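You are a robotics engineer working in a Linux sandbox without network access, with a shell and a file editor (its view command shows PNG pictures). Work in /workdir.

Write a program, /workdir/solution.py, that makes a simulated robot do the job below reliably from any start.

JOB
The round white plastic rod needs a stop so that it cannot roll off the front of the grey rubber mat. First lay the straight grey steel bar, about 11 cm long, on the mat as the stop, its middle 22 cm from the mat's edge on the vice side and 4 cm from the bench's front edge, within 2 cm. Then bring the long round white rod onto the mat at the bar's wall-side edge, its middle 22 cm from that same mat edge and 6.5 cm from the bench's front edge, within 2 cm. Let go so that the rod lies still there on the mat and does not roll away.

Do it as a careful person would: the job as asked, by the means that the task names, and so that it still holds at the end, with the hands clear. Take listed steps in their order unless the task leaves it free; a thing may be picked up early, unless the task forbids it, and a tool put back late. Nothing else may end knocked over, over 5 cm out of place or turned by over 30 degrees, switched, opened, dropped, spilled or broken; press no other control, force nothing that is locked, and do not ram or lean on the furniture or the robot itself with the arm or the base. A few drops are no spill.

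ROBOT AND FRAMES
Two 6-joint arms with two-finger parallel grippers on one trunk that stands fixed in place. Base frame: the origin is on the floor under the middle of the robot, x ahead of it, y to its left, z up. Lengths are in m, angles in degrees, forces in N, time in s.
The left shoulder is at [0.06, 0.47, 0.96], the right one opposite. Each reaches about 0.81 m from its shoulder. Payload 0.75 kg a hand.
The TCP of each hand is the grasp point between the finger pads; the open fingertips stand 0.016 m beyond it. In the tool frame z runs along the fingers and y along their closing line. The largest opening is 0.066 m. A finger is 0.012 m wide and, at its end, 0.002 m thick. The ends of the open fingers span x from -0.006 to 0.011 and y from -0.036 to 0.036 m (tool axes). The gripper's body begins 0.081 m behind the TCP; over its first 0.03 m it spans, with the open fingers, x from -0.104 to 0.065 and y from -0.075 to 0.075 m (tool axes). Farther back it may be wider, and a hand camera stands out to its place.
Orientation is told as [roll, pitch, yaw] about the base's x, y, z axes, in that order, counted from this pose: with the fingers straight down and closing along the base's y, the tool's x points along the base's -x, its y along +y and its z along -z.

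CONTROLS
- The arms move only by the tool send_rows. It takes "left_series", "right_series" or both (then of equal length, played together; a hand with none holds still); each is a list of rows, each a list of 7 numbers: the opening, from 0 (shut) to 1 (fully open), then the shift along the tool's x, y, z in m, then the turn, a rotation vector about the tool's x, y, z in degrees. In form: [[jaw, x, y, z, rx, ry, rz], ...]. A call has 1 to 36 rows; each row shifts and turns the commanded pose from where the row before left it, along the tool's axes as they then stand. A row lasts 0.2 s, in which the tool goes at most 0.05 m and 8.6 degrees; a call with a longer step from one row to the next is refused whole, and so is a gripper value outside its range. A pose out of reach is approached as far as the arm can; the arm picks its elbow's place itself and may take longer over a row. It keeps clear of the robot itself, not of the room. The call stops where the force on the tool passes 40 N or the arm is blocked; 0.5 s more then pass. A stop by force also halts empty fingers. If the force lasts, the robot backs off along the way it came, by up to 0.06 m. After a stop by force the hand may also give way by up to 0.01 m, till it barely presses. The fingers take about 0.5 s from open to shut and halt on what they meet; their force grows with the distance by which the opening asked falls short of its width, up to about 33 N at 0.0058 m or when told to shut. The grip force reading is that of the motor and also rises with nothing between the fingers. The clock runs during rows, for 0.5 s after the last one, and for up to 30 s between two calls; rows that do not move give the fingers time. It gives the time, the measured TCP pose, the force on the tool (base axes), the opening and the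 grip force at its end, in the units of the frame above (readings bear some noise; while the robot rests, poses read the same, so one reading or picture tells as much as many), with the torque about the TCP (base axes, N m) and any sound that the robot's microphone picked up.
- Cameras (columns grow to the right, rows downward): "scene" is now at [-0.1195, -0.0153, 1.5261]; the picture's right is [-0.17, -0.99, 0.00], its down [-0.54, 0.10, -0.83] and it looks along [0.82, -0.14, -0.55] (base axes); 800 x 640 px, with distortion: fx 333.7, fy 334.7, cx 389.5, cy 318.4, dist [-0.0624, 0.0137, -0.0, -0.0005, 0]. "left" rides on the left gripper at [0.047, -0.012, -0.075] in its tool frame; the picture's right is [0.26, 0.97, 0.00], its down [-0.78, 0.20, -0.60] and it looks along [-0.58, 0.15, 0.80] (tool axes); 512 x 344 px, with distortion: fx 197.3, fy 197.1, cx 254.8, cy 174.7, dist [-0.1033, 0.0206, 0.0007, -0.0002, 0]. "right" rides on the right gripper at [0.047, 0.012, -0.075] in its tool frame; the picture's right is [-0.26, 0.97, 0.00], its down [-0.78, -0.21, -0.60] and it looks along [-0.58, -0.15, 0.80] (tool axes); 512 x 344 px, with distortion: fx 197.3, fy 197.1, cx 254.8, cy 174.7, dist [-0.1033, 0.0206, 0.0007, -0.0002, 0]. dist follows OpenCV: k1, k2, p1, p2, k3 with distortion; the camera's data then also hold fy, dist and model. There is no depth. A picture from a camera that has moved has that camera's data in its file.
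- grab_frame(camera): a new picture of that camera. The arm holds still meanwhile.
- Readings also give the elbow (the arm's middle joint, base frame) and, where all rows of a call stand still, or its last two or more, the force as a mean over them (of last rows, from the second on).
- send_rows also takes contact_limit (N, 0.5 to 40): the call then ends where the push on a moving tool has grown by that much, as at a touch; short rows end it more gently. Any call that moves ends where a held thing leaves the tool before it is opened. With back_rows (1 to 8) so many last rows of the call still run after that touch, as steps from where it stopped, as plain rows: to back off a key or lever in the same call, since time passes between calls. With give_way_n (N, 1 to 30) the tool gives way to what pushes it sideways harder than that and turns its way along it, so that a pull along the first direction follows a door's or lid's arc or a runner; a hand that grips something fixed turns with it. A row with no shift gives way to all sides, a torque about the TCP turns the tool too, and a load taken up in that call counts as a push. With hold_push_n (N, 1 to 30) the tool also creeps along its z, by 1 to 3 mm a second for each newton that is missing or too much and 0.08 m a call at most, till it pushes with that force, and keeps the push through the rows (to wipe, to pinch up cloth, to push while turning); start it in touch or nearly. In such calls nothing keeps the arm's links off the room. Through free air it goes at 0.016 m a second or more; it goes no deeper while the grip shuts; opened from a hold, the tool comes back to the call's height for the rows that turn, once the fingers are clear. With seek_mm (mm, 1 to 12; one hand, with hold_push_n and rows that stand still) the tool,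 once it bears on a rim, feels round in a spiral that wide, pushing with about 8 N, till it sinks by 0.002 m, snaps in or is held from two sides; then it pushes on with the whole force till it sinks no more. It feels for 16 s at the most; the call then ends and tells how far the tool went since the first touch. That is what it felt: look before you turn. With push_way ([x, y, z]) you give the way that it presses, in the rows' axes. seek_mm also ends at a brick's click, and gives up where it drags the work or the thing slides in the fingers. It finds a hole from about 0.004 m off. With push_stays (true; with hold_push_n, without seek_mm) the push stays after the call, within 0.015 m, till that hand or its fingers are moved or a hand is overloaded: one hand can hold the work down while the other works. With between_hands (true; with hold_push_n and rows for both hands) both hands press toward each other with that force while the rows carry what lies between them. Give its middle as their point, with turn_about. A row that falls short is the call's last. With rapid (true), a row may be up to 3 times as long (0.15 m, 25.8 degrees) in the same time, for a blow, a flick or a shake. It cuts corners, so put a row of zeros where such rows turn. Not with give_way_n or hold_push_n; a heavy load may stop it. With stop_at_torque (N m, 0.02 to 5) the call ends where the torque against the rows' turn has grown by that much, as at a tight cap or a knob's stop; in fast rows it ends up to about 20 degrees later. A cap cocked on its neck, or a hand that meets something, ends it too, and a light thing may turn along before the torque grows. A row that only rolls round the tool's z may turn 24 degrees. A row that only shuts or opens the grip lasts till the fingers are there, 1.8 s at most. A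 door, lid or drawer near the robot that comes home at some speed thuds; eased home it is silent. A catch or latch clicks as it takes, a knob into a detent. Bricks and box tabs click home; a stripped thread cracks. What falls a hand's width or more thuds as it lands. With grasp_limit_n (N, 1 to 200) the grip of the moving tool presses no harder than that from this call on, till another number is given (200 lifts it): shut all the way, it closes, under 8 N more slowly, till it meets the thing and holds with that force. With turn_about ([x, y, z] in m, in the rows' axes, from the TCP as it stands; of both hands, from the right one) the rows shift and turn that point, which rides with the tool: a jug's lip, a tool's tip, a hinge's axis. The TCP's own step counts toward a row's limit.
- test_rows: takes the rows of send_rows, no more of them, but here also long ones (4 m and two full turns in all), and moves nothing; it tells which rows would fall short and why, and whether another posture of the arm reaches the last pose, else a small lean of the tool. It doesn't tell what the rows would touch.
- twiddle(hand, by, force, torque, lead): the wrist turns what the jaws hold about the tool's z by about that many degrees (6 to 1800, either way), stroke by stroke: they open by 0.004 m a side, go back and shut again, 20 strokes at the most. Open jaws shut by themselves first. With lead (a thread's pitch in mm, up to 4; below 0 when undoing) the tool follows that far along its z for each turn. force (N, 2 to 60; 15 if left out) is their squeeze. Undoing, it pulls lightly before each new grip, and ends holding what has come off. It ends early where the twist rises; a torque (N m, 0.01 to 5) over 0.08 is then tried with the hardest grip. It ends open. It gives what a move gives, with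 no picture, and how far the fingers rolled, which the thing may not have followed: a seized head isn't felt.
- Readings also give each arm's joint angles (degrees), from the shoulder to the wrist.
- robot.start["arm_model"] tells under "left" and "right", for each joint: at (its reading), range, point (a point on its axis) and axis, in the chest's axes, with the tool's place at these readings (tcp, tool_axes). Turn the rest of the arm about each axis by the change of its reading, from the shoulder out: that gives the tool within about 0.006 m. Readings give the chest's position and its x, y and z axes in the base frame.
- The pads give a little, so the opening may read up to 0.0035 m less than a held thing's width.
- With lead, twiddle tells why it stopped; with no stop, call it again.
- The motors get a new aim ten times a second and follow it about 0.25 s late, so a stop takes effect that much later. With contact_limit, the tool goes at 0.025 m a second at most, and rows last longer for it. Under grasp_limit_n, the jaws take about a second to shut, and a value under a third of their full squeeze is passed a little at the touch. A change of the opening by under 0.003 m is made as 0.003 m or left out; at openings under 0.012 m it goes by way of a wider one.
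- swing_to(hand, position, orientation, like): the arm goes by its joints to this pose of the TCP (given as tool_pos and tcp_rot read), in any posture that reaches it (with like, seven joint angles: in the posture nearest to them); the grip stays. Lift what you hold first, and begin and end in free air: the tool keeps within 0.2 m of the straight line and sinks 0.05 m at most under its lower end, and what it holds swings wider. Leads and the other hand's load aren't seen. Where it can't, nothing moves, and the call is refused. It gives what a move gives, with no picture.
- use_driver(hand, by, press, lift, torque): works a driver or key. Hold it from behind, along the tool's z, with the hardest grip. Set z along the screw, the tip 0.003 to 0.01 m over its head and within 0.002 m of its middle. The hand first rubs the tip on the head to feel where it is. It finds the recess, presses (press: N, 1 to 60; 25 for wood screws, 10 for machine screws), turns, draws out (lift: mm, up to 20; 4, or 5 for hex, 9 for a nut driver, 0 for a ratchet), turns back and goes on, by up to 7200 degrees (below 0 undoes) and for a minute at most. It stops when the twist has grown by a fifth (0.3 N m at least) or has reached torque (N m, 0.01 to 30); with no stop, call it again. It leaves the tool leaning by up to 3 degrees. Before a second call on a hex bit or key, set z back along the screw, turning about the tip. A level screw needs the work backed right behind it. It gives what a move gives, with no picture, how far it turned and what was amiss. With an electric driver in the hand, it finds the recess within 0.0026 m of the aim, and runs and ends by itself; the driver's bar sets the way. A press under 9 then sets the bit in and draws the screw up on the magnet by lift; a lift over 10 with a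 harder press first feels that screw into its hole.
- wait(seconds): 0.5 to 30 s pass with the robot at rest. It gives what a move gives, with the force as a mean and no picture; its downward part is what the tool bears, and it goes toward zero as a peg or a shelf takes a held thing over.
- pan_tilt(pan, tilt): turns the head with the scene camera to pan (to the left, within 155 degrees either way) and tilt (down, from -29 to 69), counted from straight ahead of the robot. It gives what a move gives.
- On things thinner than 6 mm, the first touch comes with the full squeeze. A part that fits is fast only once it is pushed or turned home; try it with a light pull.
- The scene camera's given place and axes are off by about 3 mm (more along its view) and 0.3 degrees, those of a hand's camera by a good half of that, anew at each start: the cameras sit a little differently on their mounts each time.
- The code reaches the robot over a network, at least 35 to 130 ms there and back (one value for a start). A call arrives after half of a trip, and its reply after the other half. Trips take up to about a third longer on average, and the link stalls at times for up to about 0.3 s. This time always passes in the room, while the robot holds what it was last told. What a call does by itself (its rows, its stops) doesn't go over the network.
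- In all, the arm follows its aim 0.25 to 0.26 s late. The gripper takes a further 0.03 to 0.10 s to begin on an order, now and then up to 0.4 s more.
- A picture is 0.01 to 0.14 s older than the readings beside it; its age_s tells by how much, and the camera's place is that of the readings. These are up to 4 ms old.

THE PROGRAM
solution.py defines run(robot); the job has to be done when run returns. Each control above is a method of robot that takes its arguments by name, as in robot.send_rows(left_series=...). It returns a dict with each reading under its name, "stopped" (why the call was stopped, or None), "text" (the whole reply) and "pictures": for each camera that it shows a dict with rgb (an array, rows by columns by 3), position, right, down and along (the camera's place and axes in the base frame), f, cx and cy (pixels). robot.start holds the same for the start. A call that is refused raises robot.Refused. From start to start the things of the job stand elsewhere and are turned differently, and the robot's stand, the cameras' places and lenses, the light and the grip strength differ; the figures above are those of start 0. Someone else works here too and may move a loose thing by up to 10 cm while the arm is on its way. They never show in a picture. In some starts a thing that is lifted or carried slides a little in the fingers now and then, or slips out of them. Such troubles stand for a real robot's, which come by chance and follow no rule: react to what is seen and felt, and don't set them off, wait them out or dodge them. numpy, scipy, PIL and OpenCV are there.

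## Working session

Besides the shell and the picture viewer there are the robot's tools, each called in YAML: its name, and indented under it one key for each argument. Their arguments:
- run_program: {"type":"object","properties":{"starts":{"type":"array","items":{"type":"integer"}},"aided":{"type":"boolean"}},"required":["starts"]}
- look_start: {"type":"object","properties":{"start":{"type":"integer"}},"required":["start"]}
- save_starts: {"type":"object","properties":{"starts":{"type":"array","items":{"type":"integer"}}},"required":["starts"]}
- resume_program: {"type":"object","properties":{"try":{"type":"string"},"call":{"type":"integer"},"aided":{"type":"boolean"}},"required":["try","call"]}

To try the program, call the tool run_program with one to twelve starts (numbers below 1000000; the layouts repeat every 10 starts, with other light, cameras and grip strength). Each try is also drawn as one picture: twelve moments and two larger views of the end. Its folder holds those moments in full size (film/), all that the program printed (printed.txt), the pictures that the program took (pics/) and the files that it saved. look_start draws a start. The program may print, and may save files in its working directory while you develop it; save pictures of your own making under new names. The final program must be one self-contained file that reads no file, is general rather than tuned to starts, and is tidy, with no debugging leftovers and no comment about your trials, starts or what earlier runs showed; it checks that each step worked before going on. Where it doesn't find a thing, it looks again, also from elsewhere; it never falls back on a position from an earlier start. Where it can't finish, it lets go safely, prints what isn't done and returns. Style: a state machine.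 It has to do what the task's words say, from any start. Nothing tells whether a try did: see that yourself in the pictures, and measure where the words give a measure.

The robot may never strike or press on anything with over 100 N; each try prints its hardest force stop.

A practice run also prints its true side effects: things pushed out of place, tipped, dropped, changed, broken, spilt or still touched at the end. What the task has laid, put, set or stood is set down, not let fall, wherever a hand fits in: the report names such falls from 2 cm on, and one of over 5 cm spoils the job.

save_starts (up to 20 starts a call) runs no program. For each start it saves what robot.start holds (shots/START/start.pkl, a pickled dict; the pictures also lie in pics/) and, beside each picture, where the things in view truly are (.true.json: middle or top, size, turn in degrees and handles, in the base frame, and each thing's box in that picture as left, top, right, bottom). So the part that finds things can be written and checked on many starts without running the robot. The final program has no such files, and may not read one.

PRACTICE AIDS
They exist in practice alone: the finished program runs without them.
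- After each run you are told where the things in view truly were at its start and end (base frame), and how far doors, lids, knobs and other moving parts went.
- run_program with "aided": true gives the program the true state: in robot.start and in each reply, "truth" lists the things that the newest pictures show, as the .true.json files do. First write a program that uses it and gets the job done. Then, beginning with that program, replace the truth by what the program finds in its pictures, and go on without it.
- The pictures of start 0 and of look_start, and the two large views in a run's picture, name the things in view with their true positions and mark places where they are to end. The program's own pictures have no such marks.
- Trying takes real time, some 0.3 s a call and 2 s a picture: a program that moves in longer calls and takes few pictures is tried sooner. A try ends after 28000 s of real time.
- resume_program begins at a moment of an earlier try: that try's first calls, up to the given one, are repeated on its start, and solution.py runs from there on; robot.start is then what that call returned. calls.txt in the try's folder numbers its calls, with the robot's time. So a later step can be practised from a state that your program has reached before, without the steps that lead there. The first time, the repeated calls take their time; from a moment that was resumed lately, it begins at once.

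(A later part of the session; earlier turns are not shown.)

View /workdir/runs/030_start100/film.png

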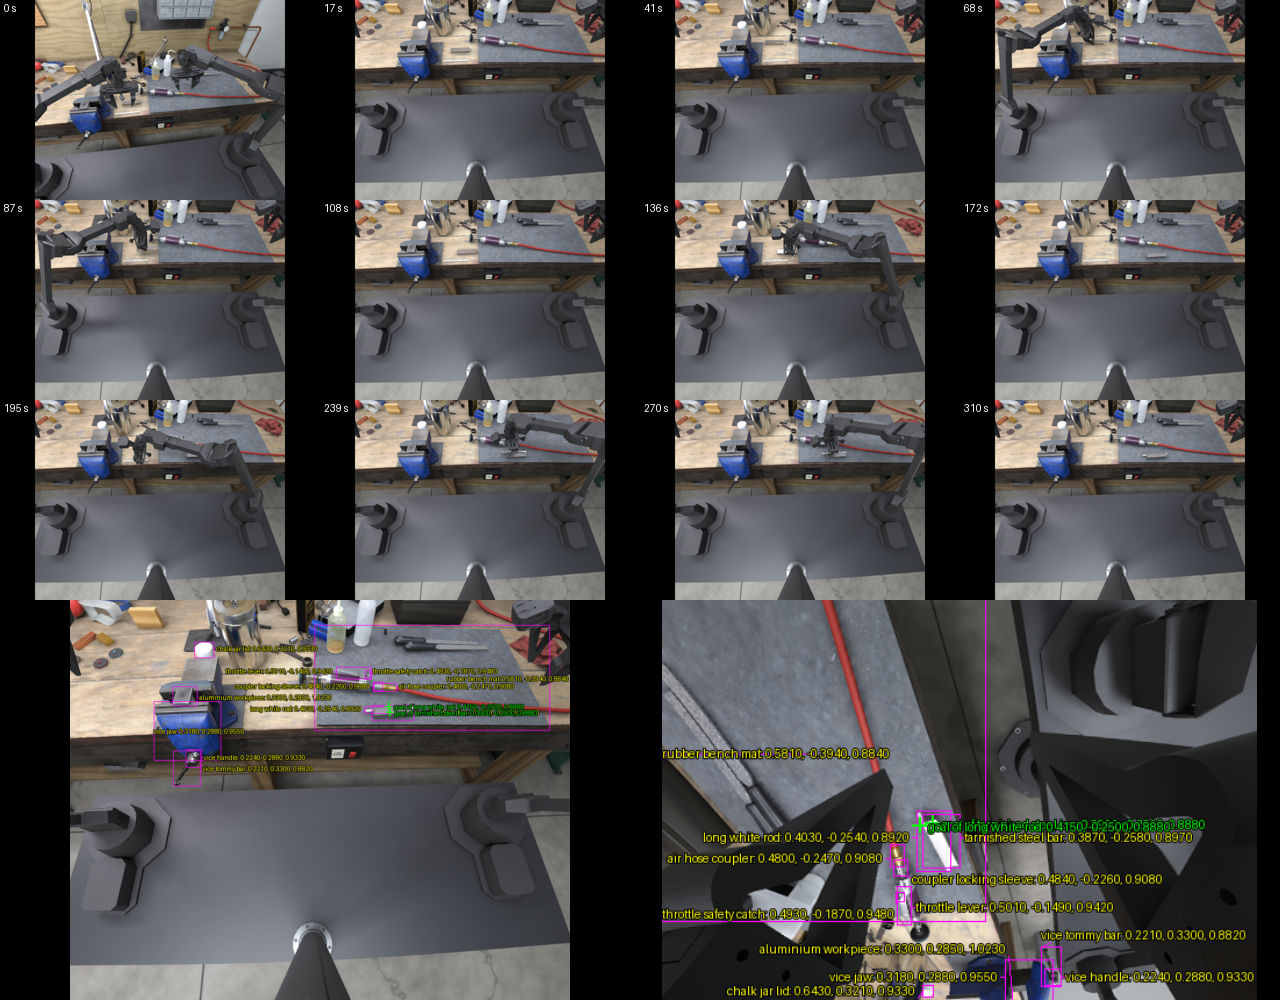

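run_program:
  starts: [110,111,112,113,114,115,116,117,118,119,129]

```text
start 110: the program ran to its end; ended at 287 s after 198 calls; force stops 0; side effects: none; picture: runs/031_start110/film.png
truly, at the start (base frame, m): tarnished steel bar middle [0.451, 0.075, 0.889], turned -90.0 degrees; rubber bench mat top [0.425, -0.31, 0.888], turned -90.0 degrees; long white rod middle [0.376, 0.1, 0.884], turned -90.0 degrees; throttle safety catch middle [0.493, -0.187, 0.948], turned to -0.0 degrees (shut 0.0, open 65.0); aluminium workpiece middle [0.33, 0.285, 1.023], turned -90.0 degrees; air hose coupler middle [0.48, -0.247, 0.908], turned -12.0 degrees; coupler locking sleeve middle [0.484, -0.226, 0.908], slid to -0.0 (shut 0.0, open 0.005); throttle lever middle [0.501, -0.149, 0.942], turned to -0.0 degrees (shut 0.0, open 10.0); vice jaw middle [0.318, 0.288, 0.955], slid to -0.0004 (shut -0.036, open 0.07); vice handle middle [0.224, 0.288, 0.933], turned to -39.4 degrees (shut 0.0, open 360.0); air die grinder middle [0.502, -0.143, 0.912], turned -12.0 degrees; grinder spindle middle [0.531, -0.014, 0.909], turned to 0.0 degrees (shut 0.0, open 360.0); fine buffing disc middle [0.535, 0.007, 0.909], turned -12.0 degrees; vice tommy bar middle [0.221, 0.33, 0.882], slid to -0.0 (shut 0.0, open 0.132); lamp power switch middle [0.329, -0.15, 0.767], turned to 14.0 degrees (shut -14.0, open 14.0); rubber bench mat middle [0.581, -0.394, 0.884], turned -91.0 degrees
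truly, at the end (base frame, m): tarnished steel bar middle [0.389, -0.248, 0.897], turned -92.0 degrees; rubber bench mat top [0.425, -0.31, 0.888], turned -90.0 degrees; long white rod middle [0.408, -0.25, 0.892], turned -91.0 degrees; aluminium workpiece middle [0.33, 0.285, 1.023], turned -90.0 degrees; vice jaw middle [0.318, 0.288, 0.955], slid to -0.0004 (shut -0.036, open 0.07); vice handle middle [0.224, 0.288, 0.933], turned to -39.4 degrees (shut 0.0, open 360.0); vice tommy bar middle [0.221, 0.33, 0.882], slid to -0.0 (shut 0.0, open 0.132); air hose coupler middle [0.48, -0.247, 0.908], turned -12.0 degrees; coupler locking sleeve middle [0.484, -0.226, 0.908], slid to -0.0 (shut 0.0, open 0.005); rubber bench mat middle [0.581, -0.394, 0.884], turned -91.0 degrees; throttle safety catch middle [0.493, -0.187, 0.948], turned to -0.0 degrees (shut 0.0, open 65.0); chalk jar lid middle [0.643, 0.321, 0.933], turned -90.0 degrees; throttle lever middle [0.501, -0.149, 0.942], turned to -0.0 degrees (shut 0.0, open 10.0)
truly, parts that move: throttle safety catch turns from 0 (shut) to 65 (open) degrees: -0 at the start, -0 to -0 on the way, -0 at the end; coupler locking sleeve slides from 0 (shut) to 5 (open) mm: -0 at the start, -0 to -0 on the way, -0 at the end; throttle lever turns from 0 (shut) to 10 (open) degrees: -0 at the start, -0 to -0 on the way, -0 at the end; vice jaw slides from -36 (shut) to 70 (open) mm: -0.4 at the start, -0.4 to -0.4 on the way, -0.4 at the end; vice handle turns from 0 (shut) to 360 (open) degrees: -39.4 at the start, -39.4 to -39.4 on the way, -39.4 at the end; grinder spindle turns from 0 (shut) to 360 (open) degrees: 0 at the start, 0 to 0 on the way, 0 at the end; vice tommy bar slides from 0 (shut) to 132 (open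) mm: -0 at the start, -0 to -0 on the way, -0 at the end; lamp power switch turns from -14 (shut) to 14 (open) degrees: 14 at the start, 14 to 14 on the way, 14 at the end
Done: the bar lies on the mat as the stop, and the rod lies still at its wall side.

start 111: the program ran to its end; ended at 178 s after 124 calls; force stops 0; side effects: none; picture: runs/031_start111/film.png
truly, at the start (base frame, m): tarnished steel bar middle [0.423, 0.394, 0.889], turned -90.0 degrees; rubber bench mat top [0.375, 0.04, 0.888], turned -90.0 degrees; long white rod middle [0.323, 0.42, 0.884], turned -90.0 degrees; air hose middle [0.586, -0.411, 0.905]; throttle lever middle [0.451, 0.201, 0.942], turned to -0.0 degrees (shut 0.0, open 10.0); grinder spindle middle [0.481, 0.336, 0.909], turned to 0.0 degrees (shut 0.0, open 360.0); fine buffing disc middle [0.485, 0.357, 0.909], turned -12.0 degrees; throttle safety catch middle [0.443, 0.163, 0.948], turned to -0.0 degrees (shut 0.0, open 65.0); air die grinder middle [0.452, 0.207, 0.912], turned -12.0 degrees; red shop rag middle [0.617, -0.525, 0.891], its own corners [[0.518, -0.524, 0.882], [0.564, -0.55, 0.881], [0.716, -0.607, 0.883], [0.674, -0.412, 0.881]], 52% lying open; aluminium workpiece middle [0.28, 0.635, 1.023], turned -90.0 degrees; coupler locking sleeve middle [0.434, 0.124, 0.908], slid to -0.0 (shut 0.0, open 0.005); air hose coupler middle [0.43, 0.103, 0.908], turned -12.0 degrees; vice jaw middle [0.268, 0.638, 0.955], slid to -0.0004 (shut -0.036, open 0.07); steel bushing middle [0.575, 0.338, 0.888], turned -90.0 degrees; lamp power switch middle [0.279, 0.2, 0.767], turned to 14.0 degrees (shut -14.0, open 14.0)
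truly, at the end (base frame, m): tarnished steel bar middle [0.346, 0.1, 0.897], turned -89.0 degrees; rubber bench mat top [0.375, 0.04, 0.888], turned -90.0 degrees; long white rod middle [0.371, 0.097, 0.892], turned -90.0 degrees; aluminium workpiece middle [0.28, 0.635, 1.023], turned -90.0 degrees; vice jaw middle [0.268, 0.638, 0.955], slid to -0.0004 (shut -0.036, open 0.07); vice handle middle [0.174, 0.638, 0.933], turned to -39.4 degrees (shut 0.0, open 360.0); fine buffing disc middle [0.485, 0.357, 0.909], turned -12.0 degrees; grinder spindle middle [0.481, 0.336, 0.909], turned to 0.0 degrees (shut 0.0, open 360.0); rag can lid middle [0.599, 0.54, 1.064], turned -90.0 degrees; vice tommy bar middle [0.171, 0.68, 0.882], slid to -0.0 (shut 0.0, open 0.132); stainless rag can middle [0.599, 0.54, 0.971], turned -90.0 degrees; throttle lever middle [0.451, 0.201, 0.942], turned to -0.0 degrees (shut 0.0, open 10.0); air die grinder middle [0.452, 0.207, 0.912], turned -12.0 degrees; air hose middle [0.586, -0.411, 0.905]; throttle safety catch middle [0.443, 0.163, 0.948], turned to -0.0 degrees (shut 0.0, open 65.0); steel bushing middle [0.575, 0.338, 0.888], turned -90.0 degrees
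truly, parts that move: throttle lever turns from 0 (shut) to 10 (open) degrees: -0 at the start, -0 to -0 on the way, -0 at the end; grinder spindle turns from 0 (shut) to 360 (open) degrees: 0 at the start, 0 to 0 on the way, 0 at the end; throttle safety catch turns from 0 (shut) to 65 (open) degrees: -0 at the start, -0 to -0 on the way, -0 at the end; coupler locking sleeve slides from 0 (shut) to 5 (open) mm: -0 at the start, -0 to -0 on the way, -0 at the end; vice jaw slides from -36 (shut) to 70 (open) mm: -0.4 at the start, -0.4 to -0.4 on the way, -0.4 at the end; lamp power switch turns from -14 (shut) to 14 (open) degrees: 14 at the start, 14 to 14 on the way, 14 at the end; vice handle turns from 0 (shut) to 360 (open) degrees: -39.4 at the start, -39.4 to -39.4 on the way, -39.4 at the end; vice tommy bar slides from 0 (shut) to 132 (open) mm: -0 at the start, -0 to -0 on the way, -0 at the end
Done: the bar lies on the mat as the stop, and the rod lies still at its wall side.

start 112: the program ran to its end; ended at 231 s after 163 calls; force stops 0; side effects: none; picture: runs/031_start112/film.png
truly, at the start (base frame, m): tarnished steel bar middle [0.46, 0.351, 0.889], turned -90.0 degrees; rubber bench mat top [0.425, -0.01, 0.888], turned -90.0 degrees; long white rod middle [0.386, 0.403, 0.884], turned -90.0 degrees; aluminium workpiece middle [0.33, 0.585, 1.023], turned -90.0 degrees; air hose coupler middle [0.48, 0.053, 0.908], turned -12.0 degrees; coupler locking sleeve middle [0.484, 0.074, 0.908], slid to -0.0 (shut 0.0, open 0.005); throttle safety catch middle [0.493, 0.113, 0.948], turned to -0.0 degrees (shut 0.0, open 65.0); vice jaw middle [0.318, 0.588, 0.955], slid to -0.0004 (shut -0.036, open 0.07); throttle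 lever middle [0.501, 0.151, 0.942], turned to -0.0 degrees (shut 0.0, open 10.0); fine buffing disc middle [0.535, 0.307, 0.909], turned -12.0 degrees; rag can lid middle [0.65, 0.49, 1.064], turned -90.0 degrees; grinder spindle middle [0.531, 0.286, 0.909], turned to 0.0 degrees (shut 0.0, open 360.0); vice handle middle [0.224, 0.588, 0.933], turned to -39.4 degrees (shut 0.0, open 360.0); air die grinder middle [0.502, 0.157, 0.912], turned -12.0 degrees; lamp power switch middle [0.329, 0.15, 0.767], turned to 14.0 degrees (shut -14.0, open 14.0); stainless rag can middle [0.65, 0.49, 0.971], turned -90.0 degrees
truly, at the end (base frame, m): tarnished steel bar middle [0.392, 0.051, 0.897], turned -89.0 degrees; rubber bench mat top [0.425, -0.01, 0.888], turned -90.0 degrees; long white rod middle [0.412, 0.05, 0.892], turned -89.0 degrees; aluminium workpiece middle [0.33, 0.585, 1.023], turned -90.0 degrees; vice jaw middle [0.318, 0.588, 0.955], slid to -0.0004 (shut -0.036, open 0.07); vice handle middle [0.224, 0.588, 0.933], turned to -39.4 degrees (shut 0.0, open 360.0); vice tommy bar middle [0.221, 0.63, 0.882], slid to -0.0 (shut 0.0, open 0.132); rag can lid middle [0.65, 0.49, 1.064], turned -90.0 degrees; fine buffing disc middle [0.535, 0.307, 0.909], turned -12.0 degrees; grinder spindle middle [0.531, 0.286, 0.909], turned to 0.0 degrees (shut 0.0, open 360.0); stainless rag can middle [0.65, 0.49, 0.971], turned -90.0 degrees; air hose middle [0.636, -0.461, 0.905]; throttle lever middle [0.501, 0.151, 0.942], turned to -0.0 degrees (shut 0.0, open 10.0); air die grinder middle [0.502, 0.157, 0.912], turned -12.0 degrees; chalk jar lid middle [0.643, 0.621, 0.933], turned -90.0 degrees
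truly, parts that move: coupler locking sleeve slides from 0 (shut) to 5 (open) mm: -0 at the start, -0 to -0 on the way, -0 at the end; throttle safety catch turns from 0 (shut) to 65 (open) degrees: -0 at the start, -0 to -0 on the way, -0 at the end; vice jaw slides from -36 (shut) to 70 (open) mm: -0.4 at the start, -0.4 to -0.4 on the way, -0.4 at the end; throttle lever turns from 0 (shut) to 10 (open) degrees: -0 at the start, -0 to -0 on the way, -0 at the end; grinder spindle turns from 0 (shut) to 360 (open) degrees: 0 at the start, 0 to 0 on the way, 0 at the end; vice handle turns from 0 (shut) to 360 (open) degrees: -39.4 at the start, -39.4 to -39.4 on the way, -39.4 at the end; lamp power switch turns from -14 (shut) to 14 (open) degrees: 14 at the start, 14 to 14 on the way, 14 at the end; vice tommy bar slides from 0 (shut) to 132 (open) mm: -0 at the start, -0 to -0 on the way, -0 at the end
Done: the bar lies on the mat as the stop, and the rod lies still at its wall side.

start 113: the program ran to its end; ended at 227 s after 162 calls; force stops 0; side effects: none; picture: runs/031_start113/film.png
truly, at the start (base frame, m): tarnished steel bar middle [0.402, 0.396, 0.889], turned -90.0 degrees; rubber bench mat top [0.375, 0.04, 0.888], turned -90.0 degrees; long white rod middle [0.319, 0.405, 0.884], turned -90.0 degrees; aluminium workpiece middle [0.28, 0.635, 1.023], turned -90.0 degrees; air hose middle [0.586, -0.411, 0.905]; vice jaw middle [0.268, 0.638, 0.955], slid to -0.0004 (shut -0.036, open 0.07); red shop rag middle [0.617, -0.525, 0.891], its own corners [[0.518, -0.524, 0.882], [0.564, -0.55, 0.881], [0.716, -0.607, 0.883], [0.674, -0.412, 0.881]], 52% lying open; fine buffing disc middle [0.485, 0.357, 0.909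], turned -12.0 degrees; grinder spindle middle [0.481, 0.336, 0.909], turned to 0.0 degrees (shut 0.0, open 360.0); vice handle middle [0.174, 0.638, 0.933], turned to -39.4 degrees (shut 0.0, open 360.0); throttle lever middle [0.451, 0.201, 0.942], turned to -0.0 degrees (shut 0.0, open 10.0); rag can lid middle [0.599, 0.54, 1.064], turned -90.0 degrees; air die grinder middle [0.452, 0.207, 0.912], turned -12.0 degrees; stainless rag can middle [0.599, 0.54, 0.971], turned -90.0 degrees; vice tommy bar middle [0.171, 0.68, 0.882], slid to -0.0 (shut 0.0, open 0.132); steel bushing middle [0.575, 0.338, 0.888], turned -90.0 degrees
truly, at the end (base frame, m): tarnished steel bar middle [0.35, 0.097, 0.897], turned -89.0 degrees; rubber bench mat top [0.375, 0.04, 0.888], turned -90.0 degrees; long white rod middle [0.372, 0.095, 0.892], turned -89.0 degrees; aluminium workpiece middle [0.28, 0.635, 1.023], turned -90.0 degrees; vice jaw middle [0.268, 0.638, 0.955], slid to -0.0004 (shut -0.036, open 0.07); vice handle middle [0.174, 0.638, 0.933], turned to -39.4 degrees (shut 0.0, open 360.0); fine buffing disc middle [0.485, 0.357, 0.909], turned -12.0 degrees; grinder spindle middle [0.481, 0.336, 0.909], turned to 0.0 degrees (shut 0.0, open 360.0); rag can lid middle [0.599, 0.54, 1.064], turned -90.0 degrees; vice tommy bar middle [0.171, 0.68, 0.882], slid to -0.0 (shut 0.0, open 0.132); throttle lever middle [0.451, 0.201, 0.942], turned to -0.0 degrees (shut 0.0, open 10.0); stainless rag can middle [0.599, 0.54, 0.971], turned -90.0 degrees; air die grinder middle [0.452, 0.207, 0.912], turned -12.0 degrees; air hose middle [0.586, -0.411, 0.905]; throttle safety catch middle [0.443, 0.163, 0.948], turned to -0.0 degrees (shut 0.0, open 65.0); steel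 bushing middle [0.575, 0.338, 0.888], turned -90.0 degrees
truly, parts that move: vice jaw slides from -36 (shut) to 70 (open) mm: -0.4 at the start, -0.4 to -0.4 on the way, -0.4 at the end; grinder spindle turns from 0 (shut) to 360 (open) degrees: 0 at the start, 0 to 0 on the way, 0 at the end; vice handle turns from 0 (shut) to 360 (open) degrees: -39.4 at the start, -39.4 to -39.4 on the way, -39.4 at the end; throttle lever turns from 0 (shut) to 10 (open) degrees: -0 at the start, -0 to -0 on the way, -0 at the end; vice tommy bar slides from 0 (shut) to 132 (open) mm: -0 at the start, -0 to -0 on the way, -0 at the end; coupler locking sleeve slides from 0 (shut) to 5 (open) mm: -0 at the start, -0 to -0 on the way, -0 at the end; throttle safety catch turns from 0 (shut) to 65 (open) degrees: -0 at the start, -0 to -0 on the way, -0 at the end; lamp power switch turns from -14 (shut) to 14 (open) degrees: 14 at the start, 14 to 14 on the way, 14 at the end
Done: the bar lies on the mat as the stop, and the rod lies still at its wall side.

start 114: the program ran to its end; ended at 457 s after 295 calls; force stops 0; side effects: none; picture: runs/031_start114/film.png
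truly, at the start (base frame, m): tarnished steel bar middle [0.526, 0.238, 0.889], turned -90.0 degrees; rubber bench mat top [0.475, -0.16, 0.888], turned -90.0 degrees; long white rod middle [0.433, 0.232, 0.884], turned -90.0 degrees; aluminium workpiece middle [0.38, 0.435, 1.023], turned -90.0 degrees; vice jaw middle [0.369, 0.437, 0.955], slid to -0.0004 (shut -0.036, open 0.07); fine buffing disc middle [0.585, 0.157, 0.909], turned -12.0 degrees; grinder spindle middle [0.581, 0.136, 0.909], turned to 0.0 degrees (shut 0.0, open 360.0); vice handle middle [0.274, 0.438, 0.933], turned to -39.4 degrees (shut 0.0, open 360.0); throttle safety catch middle [0.543, -0.037, 0.948], turned to -0.0 degrees (shut 0.0, open 65.0); air hose coupler middle [0.53, -0.097, 0.908], turned -12.0 degrees; coupler locking sleeve middle [0.534, -0.076, 0.908], slid to -0.0 (shut 0.0, open 0.005); throttle lever middle [0.551, 0.001, 0.942], turned to -0.0 degrees (shut 0.0, open 10.0); air die grinder middle [0.552, 0.006, 0.912], turned -12.0 degrees; lamp power switch middle [0.379, 0.0, 0.767], turned to 14.0 degrees (shut -14.0, open 14.0); vice tommy bar middle [0.272, 0.48, 0.882], slid to -0.0 (shut 0.0, open 0.132); steel bushing middle [0.675, 0.137, 0.888], turned -90.0 degrees
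truly, at the end (base frame, m): tarnished steel bar middle [0.445, -0.1, 0.897], turned -91.0 degrees; rubber bench mat top [0.475, -0.16, 0.888], turned -90.0 degrees; long white rod middle [0.469, -0.101, 0.892], turned -92.0 degrees; aluminium workpiece middle [0.38, 0.435, 1.023], turned -90.0 degrees; vice jaw middle [0.369, 0.437, 0.955], slid to -0.0004 (shut -0.036, open 0.07); vice handle middle [0.274, 0.438, 0.933], turned to -39.4 degrees (shut 0.0, open 360.0); vice tommy bar middle [0.272, 0.48, 0.882], slid to -0.0 (shut 0.0, open 0.132); rag can lid middle [0.7, 0.339, 1.064], turned -90.0 degrees
truly, parts that move: vice jaw slides from -36 (shut) to 70 (open) mm: -0.4 at the start, -0.4 to -0.4 on the way, -0.4 at the end; grinder spindle turns from 0 (shut) to 360 (open) degrees: 0 at the start, 0 to 0 on the way, 0 at the end; vice handle turns from 0 (shut) to 360 (open) degrees: -39.4 at the start, -39.4 to -39.4 on the way, -39.4 at the end; throttle safety catch turns from 0 (shut) to 65 (open) degrees: -0 at the start, -0 to -0 on the way, -0 at the end; coupler locking sleeve slides from 0 (shut) to 5 (open) mm: -0 at the start, -0 to -0 on the way, -0 at the end; throttle lever turns from 0 (shut) to 10 (open) degrees: -0 at the start, -0 to -0 on the way, -0 at the end; lamp power switch turns from -14 (shut) to 14 (open) degrees: 14 at the start, 14 to 14 on the way, 14 at the end; vice tommy bar slides from 0 (shut) to 132 (open) mm: -0 at the start, -0 to -0 on the way, -0 at the end
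CARRY: the left arm was stopped: stopped in row 5 (left hand): the held thing left the tool; the commanded pose is now the measured one
CARRY: the left arm was stopped: stopped in row 8 (left hand): the held thing left the tool; the commanded pose is now the measured one
CARRY: the left arm was stopped: stopped in row 5 (left hand): the held thing left the tool; the commanded pose is now the measured one
Done: the bar lies on the mat as the stop, and the rod lies still at its wall side.

start 115: the program ran to its end; ended at 185 s after 124 calls; force stops 0; side effects: none; picture: runs/031_start115/film.png
truly, at the start (base frame, m): tarnished steel bar middle [0.48, 0.384, 0.889], turned -90.0 degrees; rubber bench mat top [0.425, -0.01, 0.888], turned -90.0 degrees; long white rod middle [0.369, 0.405, 0.884], turned -90.0 degrees; aluminium workpiece middle [0.33, 0.585, 1.023], turned -90.0 degrees; vice jaw middle [0.318, 0.588, 0.955], slid to -0.0004 (shut -0.036, open 0.07); vice handle middle [0.224, 0.588, 0.933], turned to -39.4 degrees (shut 0.0, open 360.0); air hose middle [0.636, -0.461, 0.905]; vice tommy bar middle [0.221, 0.63, 0.882], slid to -0.0 (shut 0.0, open 0.132); red shop rag middle [0.667, -0.575, 0.891], its own corners [[0.568, -0.574, 0.882], [0.614, -0.6, 0.881], [0.766, -0.657, 0.883], [0.724, -0.462, 0.881]], 52% lying open; rag can lid middle [0.65, 0.49, 1.064], turned -90.0 degrees; fine buffing disc middle [0.535, 0.307, 0.909], turned -12.0 degrees; grinder spindle middle [0.531, 0.286, 0.909], turned to 0.0 degrees (shut 0.0, open 360.0); stainless rag can middle [0.65, 0.49, 0.971], turned -90.0 degrees; chalk jar lid middle [0.643, 0.621, 0.933], turned -90.0 degrees; throttle lever middle [0.501, 0.151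, 0.942], turned to -0.0 degrees (shut 0.0, open 10.0); air die grinder middle [0.502, 0.157, 0.912], turned -12.0 degrees
truly, at the end (base frame, m): tarnished steel bar middle [0.389, 0.049, 0.897], turned -88.0 degrees; rubber bench mat top [0.425, -0.01, 0.888], turned -90.0 degrees; long white rod middle [0.409, 0.047, 0.892], turned -89.0 degrees; aluminium workpiece middle [0.33, 0.585, 1.023], turned -90.0 degrees; vice jaw middle [0.318, 0.588, 0.955], slid to -0.0004 (shut -0.036, open 0.07); vice handle middle [0.224, 0.588, 0.933], turned to -39.4 degrees (shut 0.0, open 360.0); vice tommy bar middle [0.221, 0.63, 0.882], slid to -0.0 (shut 0.0, open 0.132); rag can lid middle [0.65, 0.49, 1.064], turned -90.0 degrees; fine buffing disc middle [0.535, 0.307, 0.909], turned -12.0 degrees; grinder spindle middle [0.531, 0.286, 0.909], turned to 0.0 degrees (shut 0.0, open 360.0); stainless rag can middle [0.65, 0.49, 0.971], turned -90.0 degrees; air hose middle [0.636, -0.461, 0.905]; throttle lever middle [0.501, 0.151, 0.942], turned to -0.0 degrees (shut 0.0, open 10.0); chalk jar lid middle [0.643, 0.621, 0.933], turned -90.0 degrees; air die grinder middle [0.502, 0.157, 0.912], turned -12.0 degrees
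truly, parts that move: vice jaw slides from -36 (shut) to 70 (open) mm: -0.4 at the start, -0.4 to -0.4 on the way, -0.4 at the end; vice handle turns from 0 (shut) to 360 (open) degrees: -39.4 at the start, -39.4 to -39.4 on the way, -39.4 at the end; vice tommy bar slides from 0 (shut) to 132 (open) mm: -0 at the start, -0 to -0 on the way, -0 at the end; grinder spindle turns from 0 (shut) to 360 (open) degrees: 0 at the start, 0 to 0 on the way, 0 at the end; throttle lever turns from 0 (shut) to 10 (open) degrees: -0 at the start, -0 to -0 on the way, -0 at the end; throttle safety catch turns from 0 (shut) to 65 (open) degrees: -0 at the start, -0 to -0 on the way, -0 at the end; lamp power switch turns from -14 (shut) to 14 (open) degrees: 14 at the start, 14 to 14 on the way, 14 at the end; coupler locking sleeve slides from 0 (shut) to 5 (open) mm: -0 at the start, -0 to -0 on the way, -0 at the end
Done: the bar lies on the mat as the stop, and the rod lies still at its wall side.

start 116: the program ran to its end; ended at 324 s after 212 calls; force stops 0; side effects: none; picture: runs/031_start116/film.png
truly, at the start (base frame, m): tarnished steel bar middle [0.51, 0.093, 0.889], turned -90.0 degrees; rubber bench mat top [0.475, -0.26, 0.888], turned -90.0 degrees; long white rod middle [0.445, 0.113, 0.884], turned -90.0 degrees; throttle safety catch middle [0.543, -0.137, 0.948], turned to -0.0 degrees (shut 0.0, open 65.0); air hose coupler middle [0.53, -0.197, 0.908], turned -12.0 degrees; coupler locking sleeve middle [0.534, -0.176, 0.908], slid to -0.0 (shut 0.0, open 0.005); throttle lever middle [0.551, -0.099, 0.942], turned to -0.0 degrees (shut 0.0, open 10.0); air die grinder middle [0.552, -0.093, 0.912], turned -12.0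 degrees; lamp power switch middle [0.379, -0.1, 0.767], turned to 14.0 degrees (shut -14.0, open 14.0); aluminium workpiece middle [0.38, 0.335, 1.023], turned -90.0 degrees; vice jaw middle [0.368, 0.338, 0.955], slid to -0.0004 (shut -0.036, open 0.07); vice tommy bar middle [0.271, 0.38, 0.882], slid to -0.0 (shut 0.0, open 0.132); vice handle middle [0.274, 0.338, 0.933], turned to -39.4 degrees (shut 0.0, open 360.0); grinder spindle middle [0.581, 0.036, 0.909], turned to 0.0 degrees (shut 0.0, open 360.0); fine buffing disc middle [0.585, 0.057, 0.909], turned -12.0 degrees; rubber bench mat middle [0.631, -0.344, 0.884], turned -91.0 degrees
truly, at the end (base frame, m): tarnished steel bar middle [0.442, -0.203, 0.897], turned -91.0 degrees; rubber bench mat top [0.475, -0.26, 0.888], turned -90.0 degrees; long white rod middle [0.466, -0.2, 0.892], turned -92.0 degrees; aluminium workpiece middle [0.38, 0.335, 1.023], turned -90.0 degrees; vice jaw middle [0.368, 0.338, 0.955], slid to -0.0004 (shut -0.036, open 0.07); vice handle middle [0.274, 0.338, 0.933], turned to -39.4 degrees (shut 0.0, open 360.0); vice tommy bar middle [0.271, 0.38, 0.882], slid to -0.0 (shut 0.0, open 0.132); air hose coupler middle [0.53, -0.197, 0.908], turned -12.0 degrees
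truly, parts that move: throttle safety catch turns from 0 (shut) to 65 (open) degrees: -0 at the start, -0 to -0 on the way, -0 at the end; coupler locking sleeve slides from 0 (shut) to 5 (open) mm: -0 at the start, -0 to -0 on the way, -0 at the end; throttle lever turns from 0 (shut) to 10 (open) degrees: -0 at the start, -0 to -0 on the way, -0 at the end; lamp power switch turns from -14 (shut) to 14 (open) degrees: 14 at the start, 14 to 14 on the way, 14 at the end; vice jaw slides from -36 (shut) to 70 (open) mm: -0.4 at the start, -0.4 to -0.4 on the way, -0.4 at the end; vice tommy bar slides from 0 (shut) to 132 (open) mm: -0 at the start, -0 to -0 on the way, -0 at the end; vice handle turns from 0 (shut) to 360 (open) degrees: -39.4 at the start, -39.4 to -39.4 on the way, -39.4 at the end; grinder spindle turns from 0 (shut) to 360 (open) degrees: 0 at the start, 0 to 0 on the way, 0 at the end
APPROACH: the hand's camera does not find the steel bar where it was
Done: the bar lies on the mat as the stop, and the rod lies still at its wall side.

start 117: the program ran to its end; ended at 254 s after 180 calls; force stops 0; side effects: none; picture: runs/031_start117/film.png
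truly, at the start (base frame, m): tarnished steel bar middle [0.351, 0.471, 0.889], turned -90.0 degrees; rubber bench mat top [0.325, 0.04, 0.888], turned -90.0 degrees; long white rod middle [0.281, 0.452, 0.884], turned -90.0 degrees; air hose middle [0.536, -0.411, 0.905]; red shop rag middle [0.567, -0.525, 0.891], its own corners [[0.468, -0.524, 0.882], [0.514, -0.55, 0.881], [0.666, -0.607, 0.883], [0.624, -0.412, 0.881]], 52% lying open; grinder spindle middle [0.431, 0.336, 0.909], turned to 0.0 degrees (shut 0.0, open 360.0); fine buffing disc middle [0.435, 0.357, 0.909], turned -12.0 degrees; throttle lever middle [0.401, 0.201, 0.942], turned to -0.0 degrees (shut 0.0, open 10.0); aluminium workpiece middle [0.23, 0.635, 1.023], turned -90.0 degrees; air die grinder middle [0.402, 0.207, 0.912], turned -12.0 degrees; throttle safety catch middle [0.393, 0.163, 0.948], turned to -0.0 degrees (shut 0.0, open 65.0); vice jaw middle [0.218, 0.638, 0.955], slid to -0.0004 (shut -0.036, open 0.07); rag can lid middle [0.549, 0.54, 1.064], turned -90.0 degrees; steel bushing middle [0.525, 0.338, 0.888], turned -90.0 degrees; coupler locking sleeve middle [0.384, 0.124, 0.908], slid to -0.0 (shut 0.0, open 0.005); vice handle middle [0.124, 0.638, 0.933], turned to -39.4 degrees (shut 0.0, open 360.0)
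truly, at the end (base frame, m): tarnished steel bar middle [0.293, 0.103, 0.897], turned -89.0 degrees; rubber bench mat top [0.325, 0.04, 0.888], turned -90.0 degrees; long white rod middle [0.311, 0.102, 0.892], turned -88.0 degrees; aluminium workpiece middle [0.23, 0.635, 1.023], turned -90.0 degrees; vice jaw middle [0.218, 0.638, 0.955], slid to -0.0004 (shut -0.036, open 0.07); rag can lid middle [0.549, 0.54, 1.064], turned -90.0 degrees; fine buffing disc middle [0.435, 0.357, 0.909], turned -12.0 degrees; grinder spindle middle [0.431, 0.336, 0.909], turned to 0.0 degrees (shut 0.0, open 360.0); vice handle middle [0.124, 0.638, 0.933], turned to -39.4 degrees (shut 0.0, open 360.0); stainless rag can middle [0.549, 0.54, 0.971], turned -90.0 degrees; air hose middle [0.536, -0.411, 0.905]; throttle lever middle [0.401, 0.201, 0.942], turned to -0.0 degrees (shut 0.0, open 10.0); air die grinder middle [0.402, 0.207, 0.912], turned -12.0 degrees; vice tommy bar middle [0.121, 0.68, 0.882], slid to -0.0 (shut 0.0, open 0.132); steel bushing middle [0.525, 0.338, 0.888], turned -90.0 degrees; throttle safety catch middle [0.393, 0.163, 0.948], turned to -0.0 degrees (shut 0.0, open 65.0)
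truly, parts that move: grinder spindle turns from 0 (shut) to 360 (open) degrees: 0 at the start, 0 to 0 on the way, 0 at the end; throttle lever turns from 0 (shut) to 10 (open) degrees: -0 at the start, -0 to -0 on the way, -0 at the end; throttle safety catch turns from 0 (shut) to 65 (open) degrees: -0 at the start, -0 to -0 on the way, -0 at the end; vice jaw slides from -36 (shut) to 70 (open) mm: -0.4 at the start, -0.4 to -0.4 on the way, -0.4 at the end; coupler locking sleeve slides from 0 (shut) to 5 (open) mm: -0 at the start, -0 to -0 on the way, -0 at the end; vice handle turns from 0 (shut) to 360 (open) degrees: -39.4 at the start, -39.4 to -39.4 on the way, -39.4 at the end; vice tommy bar slides from 0 (shut) to 132 (open) mm: -0 at the start, -0 to -0 on the way, -0 at the end; lamp power switch turns from -14 (shut) to 14 (open) degrees: 14 at the start, 14 to 14 on the way, 14 at the end
APPROACH: the hand's camera does not find the steel bar where it was
Done: the bar lies on the mat as the stop, and the rod lies still at its wall side.

start 118: the program ran to its end; ended at 329 s after 226 calls; force stops 0; side effects: none; picture: runs/031_start118/film.png
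truly, at the start (base frame, m): tarnished steel bar middle [0.45, 0.152, 0.889], turned -90.0 degrees; rubber bench mat top [0.475, -0.26, 0.888], turned -90.0 degrees; long white rod middle [0.42, 0.109, 0.884], turned -90.0 degrees; aluminium workpiece middle [0.38, 0.335, 1.023], turned -90.0 degrees; vice jaw middle [0.368, 0.337, 0.955], slid to -0.0004 (shut -0.036, open 0.07); vice handle middle [0.274, 0.338, 0.933], turned to -39.4 degrees (shut 0.0, open 360.0); throttle safety catch middle [0.543, -0.137, 0.948], turned to -0.0 degrees (shut 0.0, open 65.0); air hose coupler middle [0.53, -0.197, 0.908], turned -12.0 degrees; coupler locking sleeve middle [0.534, -0.176, 0.908], slid to -0.0 (shut 0.0, open 0.005); throttle lever middle [0.551, -0.099, 0.942], turned to -0.0 degrees (shut 0.0, open 10.0); air die grinder middle [0.552, -0.094, 0.912], turned -12.0 degrees; lamp power switch middle [0.379, -0.1, 0.767], turned to 14.0 degrees (shut -14.0, open 14.0); vice tommy bar middle [0.272, 0.38, 0.882], slid to -0.0 (shut 0.0, open 0.132); fine buffing disc middle [0.585, 0.057, 0.909], turned -12.0 degrees; grinder spindle middle [0.581, 0.036, 0.909], turned to 0.0 degrees (shut 0.0, open 360.0); rag can lid middle [0.7, 0.239, 1.064], turned -90.0 degrees
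truly, at the end (base frame, m): tarnished steel bar middle [0.448, -0.202, 0.897], turned -90.0 degrees; rubber bench mat top [0.475, -0.26, 0.888], turned -90.0 degrees; long white rod middle [0.474, -0.2, 0.892], turned -90.0 degrees; aluminium workpiece middle [0.38, 0.335, 1.023], turned -90.0 degrees; vice jaw middle [0.368, 0.337, 0.955], slid to -0.0004 (shut -0.036, open 0.07); vice handle middle [0.274, 0.338, 0.933], turned to -39.4 degrees (shut 0.0, open 360.0); vice tommy bar middle [0.272, 0.38, 0.882], slid to -0.0 (shut 0.0, open 0.132); air hose coupler middle [0.53, -0.197, 0.908], turned -12.0 degrees
truly, parts that move: vice jaw slides from -36 (shut) to 70 (open) mm: -0.4 at the start, -0.4 to -0.4 on the way, -0.4 at the end; vice handle turns from 0 (shut) to 360 (open) degrees: -39.4 at the start, -39.4 to -39.4 on the way, -39.4 at the end; throttle safety catch turns from 0 (shut) to 65 (open) degrees: -0 at the start, -0 to -0 on the way, -0 at the end; coupler locking sleeve slides from 0 (shut) to 5 (open) mm: -0 at the start, -0 to -0 on the way, -0 at the end; throttle lever turns from 0 (shut) to 10 (open) degrees: -0 at the start, -0 to -0 on the way, -0 at the end; lamp power switch turns from -14 (shut) to 14 (open) degrees: 14 at the start, 14 to 14 on the way, 14 at the end; vice tommy bar slides from 0 (shut) to 132 (open) mm: -0 at the start, -0 to -0 on the way, -0 at the end; grinder spindle turns from 0 (shut) to 360 (open) degrees: 0 at the start, 0 to 0 on the way, 0 at the end
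CARRY: the right arm was stopped: stopped in row 2 (right hand): the held thing left the tool; the commanded pose is now the measured one
Done: the bar lies on the mat as the stop, and the rod lies still at its wall side.

start 119: the program ran to its end; ended at 263 s after 174 calls; force stops 0; side effects: none; picture: runs/031_start119/film.png
truly, at the start (base frame, m): tarnished steel bar middle [0.528, 0.048, 0.889], turned -90.0 degrees; rubber bench mat top [0.475, -0.36, 0.888], turned -90.0 degrees; long white rod middle [0.447, 0.036, 0.884], turned -90.0 degrees; aluminium workpiece middle [0.38, 0.235, 1.023], turned -90.0 degrees; vice jaw middle [0.368, 0.237, 0.955], slid to -0.0004 (shut -0.036, open 0.07); vice handle middle [0.274, 0.238, 0.933], turned to -39.4 degrees (shut 0.0, open 360.0); vice tommy bar middle [0.271, 0.28, 0.882], slid to -0.0 (shut 0.0, open 0.132); fine buffing disc middle [0.585, -0.043, 0.909], turned -12.0 degrees; throttle safety catch middle [0.543, -0.237, 0.948], turned to -0.0 degrees (shut 0.0, open 65.0); rag can lid middle [0.7, 0.139, 1.064], turned -90.0 degrees; grinder spindle middle [0.581, -0.064, 0.909], turned to 0.0 degrees (shut 0.0, open 360.0); throttle lever middle [0.551, -0.199, 0.942], turned to -0.0 degrees (shut 0.0, open 10.0); stainless rag can middle [0.7, 0.139, 0.971], turned -90.0 degrees; coupler locking sleeve middle [0.534, -0.276, 0.908], slid to -0.0 (shut 0.0, open 0.005); air hose coupler middle [0.53, -0.297, 0.908], turned -12.0 degrees; air die grinder middle [0.552, -0.194, 0.912], turned -12.0 degrees
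truly, at the end (base frame, m): tarnished steel bar middle [0.446, -0.301, 0.897], turned -92.0 degrees; rubber bench mat top [0.475, -0.36, 0.888], turned -90.0 degrees; long white rod middle [0.467, -0.304, 0.892], turned -92.0 degrees; aluminium workpiece middle [0.38, 0.235, 1.023], turned -90.0 degrees; vice jaw middle [0.368, 0.237, 0.955], slid to -0.0004 (shut -0.036, open 0.07); vice handle middle [0.274, 0.238, 0.933], turned to -39.4 degrees (shut 0.0, open 360.0); vice tommy bar middle [0.271, 0.28, 0.882], slid to -0.0 (shut 0.0, open 0.132); air hose coupler middle [0.53, -0.297, 0.908], turned -12.0 degrees; coupler locking sleeve middle [0.534, -0.276, 0.908], slid to -0.0 (shut 0.0, open 0.005); throttle safety catch middle [0.543, -0.237, 0.948], turned to -0.0 degrees (shut 0.0, open 65.0); throttle lever middle [0.551, -0.199, 0.942], turned to -0.0 degrees (shut 0.0, open 10.0); rubber bench mat middle [0.63, -0.445, 0.884], turned -91.0 degrees
truly, parts that move: vice jaw slides from -36 (shut) to 70 (open) mm: -0.4 at the start, -0.4 to -0.4 on the way, -0.4 at the end; vice handle turns from 0 (shut) to 360 (open) degrees: -39.4 at the start, -39.4 to -39.4 on the way, -39.4 at the end; vice tommy bar slides from 0 (shut) to 132 (open) mm: -0 at the start, -0 to -0 on the way, -0 at the end; throttle safety catch turns from 0 (shut) to 65 (open) degrees: -0 at the start, -0 to -0 on the way, -0 at the end; grinder spindle turns from 0 (shut) to 360 (open) degrees: 0 at the start, 0 to 0 on the way, 0 at the end; throttle lever turns from 0 (shut) to 10 (open) degrees: -0 at the start, -0 to -0 on the way, -0 at the end; coupler locking sleeve slides from 0 (shut) to 5 (open) mm: -0 at the start, -0 to -0 on the way, -0 at the end; lamp power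 switch turns from -14 (shut) to 14 (open) degrees: 14 at the start, 14 to 14 on the way, 14 at the end
APPROACH: the hand's camera does not find the steel bar where it was
CARRY: the right arm was stopped: stopped in row 5 (right hand): the held thing left the tool; the commanded pose is now the measured one
Done: the bar lies on the mat as the stop, and the rod lies still at its wall side.

start 129: the program ran to its end; ended at 432 s after 279 calls; force stops 2, the hardest at 40 N; side effects: none; picture: runs/031_start129/film.png
truly, at the start (base frame, m): tarnished steel bar middle [0.528, 0.048, 0.889], turned -90.0 degrees; rubber bench mat top [0.475, -0.36, 0.888], turned -90.0 degrees; long white rod middle [0.447, 0.036, 0.884], turned -90.0 degrees; aluminium workpiece middle [0.38, 0.235, 1.023], turned -90.0 degrees; vice jaw middle [0.368, 0.238, 0.955], slid to -0.0004 (shut -0.036, open 0.07); vice handle middle [0.274, 0.238, 0.933], turned to -39.4 degrees (shut 0.0, open 360.0); vice tommy bar middle [0.271, 0.28, 0.882], slid to -0.0 (shut 0.0, open 0.132); throttle safety catch middle [0.543, -0.237, 0.948], turned to -0.0 degrees (shut 0.0, open 65.0); throttle lever middle [0.551, -0.199, 0.942], turned to -0.0 degrees (shut 0.0, open 10.0); air hose coupler middle [0.53, -0.297, 0.908], turned -12.0 degrees; coupler locking sleeve middle [0.534, -0.276, 0.908], slid to -0.0 (shut 0.0, open 0.005); air die grinder middle [0.552, -0.193, 0.912], turned -12.0 degrees; fine buffing disc middle [0.585, -0.043, 0.909], turned -12.0 degrees; rag can lid middle [0.7, 0.14, 1.064], turned -90.0 degrees; lamp power switch middle [0.379, -0.2, 0.767], turned to 14.0 degrees (shut -14.0, open 14.0); grinder spindle middle [0.581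, -0.064, 0.909], turned to 0.0 degrees (shut 0.0, open 360.0)
truly, at the end (base frame, m): tarnished steel bar middle [0.442, -0.301, 0.897], turned -91.0 degrees; rubber bench mat top [0.475, -0.36, 0.888], turned -90.0 degrees; long white rod middle [0.465, -0.3, 0.892], turned -92.0 degrees; aluminium workpiece middle [0.38, 0.235, 1.023], turned -90.0 degrees; vice jaw middle [0.368, 0.238, 0.955], slid to -0.0004 (shut -0.036, open 0.07); vice handle middle [0.274, 0.238, 0.933], turned to -39.4 degrees (shut 0.0, open 360.0); vice tommy bar middle [0.271, 0.28, 0.882], slid to -0.0 (shut 0.0, open 0.132); air hose coupler middle [0.53, -0.297, 0.908], turned -12.0 degrees; coupler locking sleeve middle [0.534, -0.276, 0.908], slid to -0.0 (shut 0.0, open 0.005); throttle safety catch middle [0.543, -0.237, 0.948], turned to -0.0 degrees (shut 0.0, open 65.0); throttle lever middle [0.551, -0.199, 0.942], turned to -0.0 degrees (shut 0.0, open 10.0); rubber bench mat middle [0.631, -0.444, 0.884], turned -91.0 degrees
truly, parts that move: vice jaw slides from -36 (shut) to 70 (open) mm: -0.4 at the start, -0.4 to -0.4 on the way, -0.4 at the end; vice handle turns from 0 (shut) to 360 (open) degrees: -39.4 at the start, -39.4 to -39.4 on the way, -39.4 at the end; vice tommy bar slides from 0 (shut) to 132 (open) mm: -0 at the start, -0 to -0 on the way, -0 at the end; throttle safety catch turns from 0 (shut) to 65 (open) degrees: -0 at the start, -0 to -0 on the way, -0 at the end; throttle lever turns from 0 (shut) to 10 (open) degrees: -0 at the start, -0 to -0 on the way, -0 at the end; coupler locking sleeve slides from 0 (shut) to 5 (open) mm: -0 at the start, -0 to -0 on the way, -0 at the end; lamp power switch turns from -14 (shut) to 14 (open) degrees: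 14 at the start, 14 to 14 on the way, 14 at the end; grinder spindle turns from 0 (shut) to 360 (open) degrees: 0 at the start, 0 to 0 on the way, 0 at the end
APPROACH: the hand's camera does not find the steel bar where it was
CARRY: the left arm was stopped: stopped in row 5 (left hand): the force on the tool passed its limit at 40 N (the readings are from after the stop); the commanded pose is now the measured one
CARRY: the right arm was stopped: stopped in row 4 (right hand): the force on the tool passed its limit at 40 N (the readings are from after the stop); the commanded pose is now the measured one
Done: the bar lies on the mat as the stop, and the rod lies still at its wall side.
```

```bash
cd /workdir && python dev/rep.py runs/031_start129 2>&1 | grep -v ' fit ' | cut -c1-200; python dev/rep.py runs/031_start129 m 2>&1 | grep -B7 -A12 'passed its limit' | cut -c1-160
```

```text
9   survey [  3.9  -8.0] | bar [128.5 135.5] -89.7 s1.31 | rod [ 50.8 123.6] -89.7 s1.68
9   >> steel bar left off 0.00 lean 30 tilt -10 -10 to [0.094 0.099]
16   >> APPROACH: the hand's camera does not find the steel bar where it was
22   survey [  3.9  -8.0] | bar [207.3 139.2] -92.0 s1.11 | rod [ 50.7 123.5] -89.6 s1.67
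22   >> steel bar left off 0.02 lean 12 tilt -43 -43 to [0.157 0.139]
51   survey [  3.9  -8.0] | bar [166.6 139.5] -82.1 s1.13 | rod [ 50.8 124.4] -89.7 s1.68
51   >> steel bar left off 0.00 lean 36 tilt -10 -10 to [0.094 0.07 ]
69   >> CARRY: the left arm was stopped: stopped in row 5 (left hand): the force on the tool passed its limit at 40 N (the readings are from after the stop); the commanded pose is now the measured one
78   survey [  3.9  -8.0] | bar [172.8 140.2] -78.2 s1.20 | rod [ 50.8 123.5] -89.6 s1.68
78   >> steel bar left off 0.00 lean 34 tilt -14 -6 to [0.094 0.099]
124   survey [  3.9  -8.0] | bar [ 95.0  99.8] -89.5 s1.29 | rod [ 50.7 123.9] -89.6 s1.71
124   >> steel bar right off 0.00 lean 34 tilt 10 0 to [ 0.043 -0.216]
147   >> CARRY: the right arm was stopped: stopped in row 4 (right hand): the force on the tool passed its limit at 40 N (the readings are from after the stop); the commanded pose is now the measured 
156   survey [  3.9  -8.0] | bar [ 99.4  88.3] -92.0 s1.25 | rod [ 50.9 123.5] -89.5 s1.70
156   >> steel bar right off 0.00 lean 32 tilt 10 0 to [ 0.043 -0.216]
203   survey [  3.9  -8.0] | bar [ 43.9 -214.8] -90.7 s1.22 | rod [ 50.8 123.5] -89.6 s1.68
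203   >> white rod right off 0.02 lean 26 tilt 6 3 to [ 0.065 -0.215]
279   survey [  3.9  -8.0] | bar [ 43.9 -213.9] -92.2 s1.20 | rod [ 66.9 -211.1] -92.2 s0.00
279   >> Done: the bar lies on the mat as the stop, and the rod lies still at its wall side.
calls 280 time 432.1
62     l STEP [166.2 129.5  29.5] err [  1.0   2.3  -3.1   0.2   0.5   0.3] w41.0 Fz -1.4 
63     l STEP [167.3 129.0  29.8] err [  2.1   1.8   0.2   0.2  -0.2   0.1] w41.0 Fz 3.8 
64     l STEP [167.9 128.3  28.9] err [  2.7   1.1   2.3   0.1  -0.3  -0.0] w41.0 Fz 6.0 
65     l STEP [167.8 128.1  27.6] err [  2.6   0.9   4.0  -0.4  -0.3   0.1] w41.0 Fz 10.7 
66     l STEP [168.1 128.0  27.6] err [  2.9   0.8   7.0  -0.4  -0.4   0.2] w41.2 Fz 12.5 
68 CARRY
69     l free [163.2 130.8  28.0] err [  0.9  -0.2 -26.8   1.2   1.4   0.0] w24.7 Fz -1.0 
69   >> CARRY: the left arm was stopped: stopped in row 5 (left hand): the force on the tool passed its limit at 40 N (the readings are from after the stop); th
69 RECOVER
70     l STEP [166.5 129.1  30.2] err [  3.3  -1.7   5.2  -0.8  -1.0   0.2] w24.7 Fz -4.5 
73     l free [172.5 126.4  96.6] err [  2.5  -0.6  19.4  -1.4  -1.9  -0.0] w36.7 Fz -7.3 
73 STOW
74     l free [109.3 169.5 244.2] err [ -3.3   3.1  14.2  -1.3  -2.2  -0.2] w36.7 Fz 4.9 
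75     l free [-122.2 552.2 255.5] err [ -2.1   2.0  -4.4  -1.3  -1.3   0.5] w65.7 Fz 6.0 
76 SURVEY
78   survey [  3.9  -8.0] | bar [172.8 140.2] -78.2 s1.20 | rod [ 50.8 123.5] -89.6 s1.68
78 PLAN
78   >> steel bar left off 0.00 lean 34 tilt -14 -6 to [0.094 0.099]
78 APPROACH
79     l free [112.7 183.8 229.5] err [  4.4   1.4  -0.5   0.3   0.6   0.4] w65.7 Fz -5.2 
--
140     r STEP [ 92.5  87.0  19.3] err [  1.7   0.3   0.7   0.4  -0.1  -0.2] w41.2 Fz 10.5 
141     r STEP [ 92.4  86.8  19.2] err [  1.6   0.1   3.6   0.5   0.2  -0.6] w41.0 Fz 9.5 
142     r STEP [ 92.5  86.9  19.3] err [  1.7   0.2   6.7   0.6  -0.2  -0.3] w41.2 Fz 12.1 
144 CARRY
145     r free [ 91.2  86.2  42.6] err [ -1.3  -1.2  -3.8  -0.4   0.2   0.3] w24.7 Fz -13.7 
146     r free [ 92.6  85.0  43.8] err [ -0.0  -2.4  -2.6  -0.2  -0.4   0.1] w24.7 Fz -7.7 
147     r free [ 90.6  69.1  25.7] err [ -2.1  31.6 -20.7  -1.6   0.6  -0.0] w24.7 Fz -4.9 
147   >> CARRY: the right arm was stopped: stopped in row 4 (right hand): the force on the tool passed its limit at 40 N (the readings are from after the stop);
147 RECOVER
148     r STEP [ 91.5  70.7  27.4] err [  0.9   1.6   4.7   0.3  -0.3   0.3] w24.7 Fz -5.8 
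151     r free [ 95.6  77.3  85.4] err [  2.2   2.4  17.6   1.6  -1.3  -0.5] w36.7 Fz -7.6 
151 STOW
152     r free [ 45.0  31.5 243.3] err [ -1.6  -3.2  13.3   1.1  -1.1  -0.2] w36.7 Fz -7.8 
153     r free [-120.9 -394.7 257.1] err [ -0.8  -4.9  -2.8   1.5   0.3   0.1] w65.7 Fz 6.3 
154 SURVEY
156   survey [  3.9  -8.0] | bar [ 99.4  88.3] -92.0 s1.25 | rod [ 50.9 123.5] -89.5 s1.70
156 PLAN
156   >> steel bar right off 0.00 lean 32 tilt 10 0 to [ 0.043 -0.216]
156 APPROACH
157     r free [ 44.0  25.4 227.9] err [  1.9   2.7  -2.1   0.1  -0.2  -0.0] w65.7 Fz -9.1 
```

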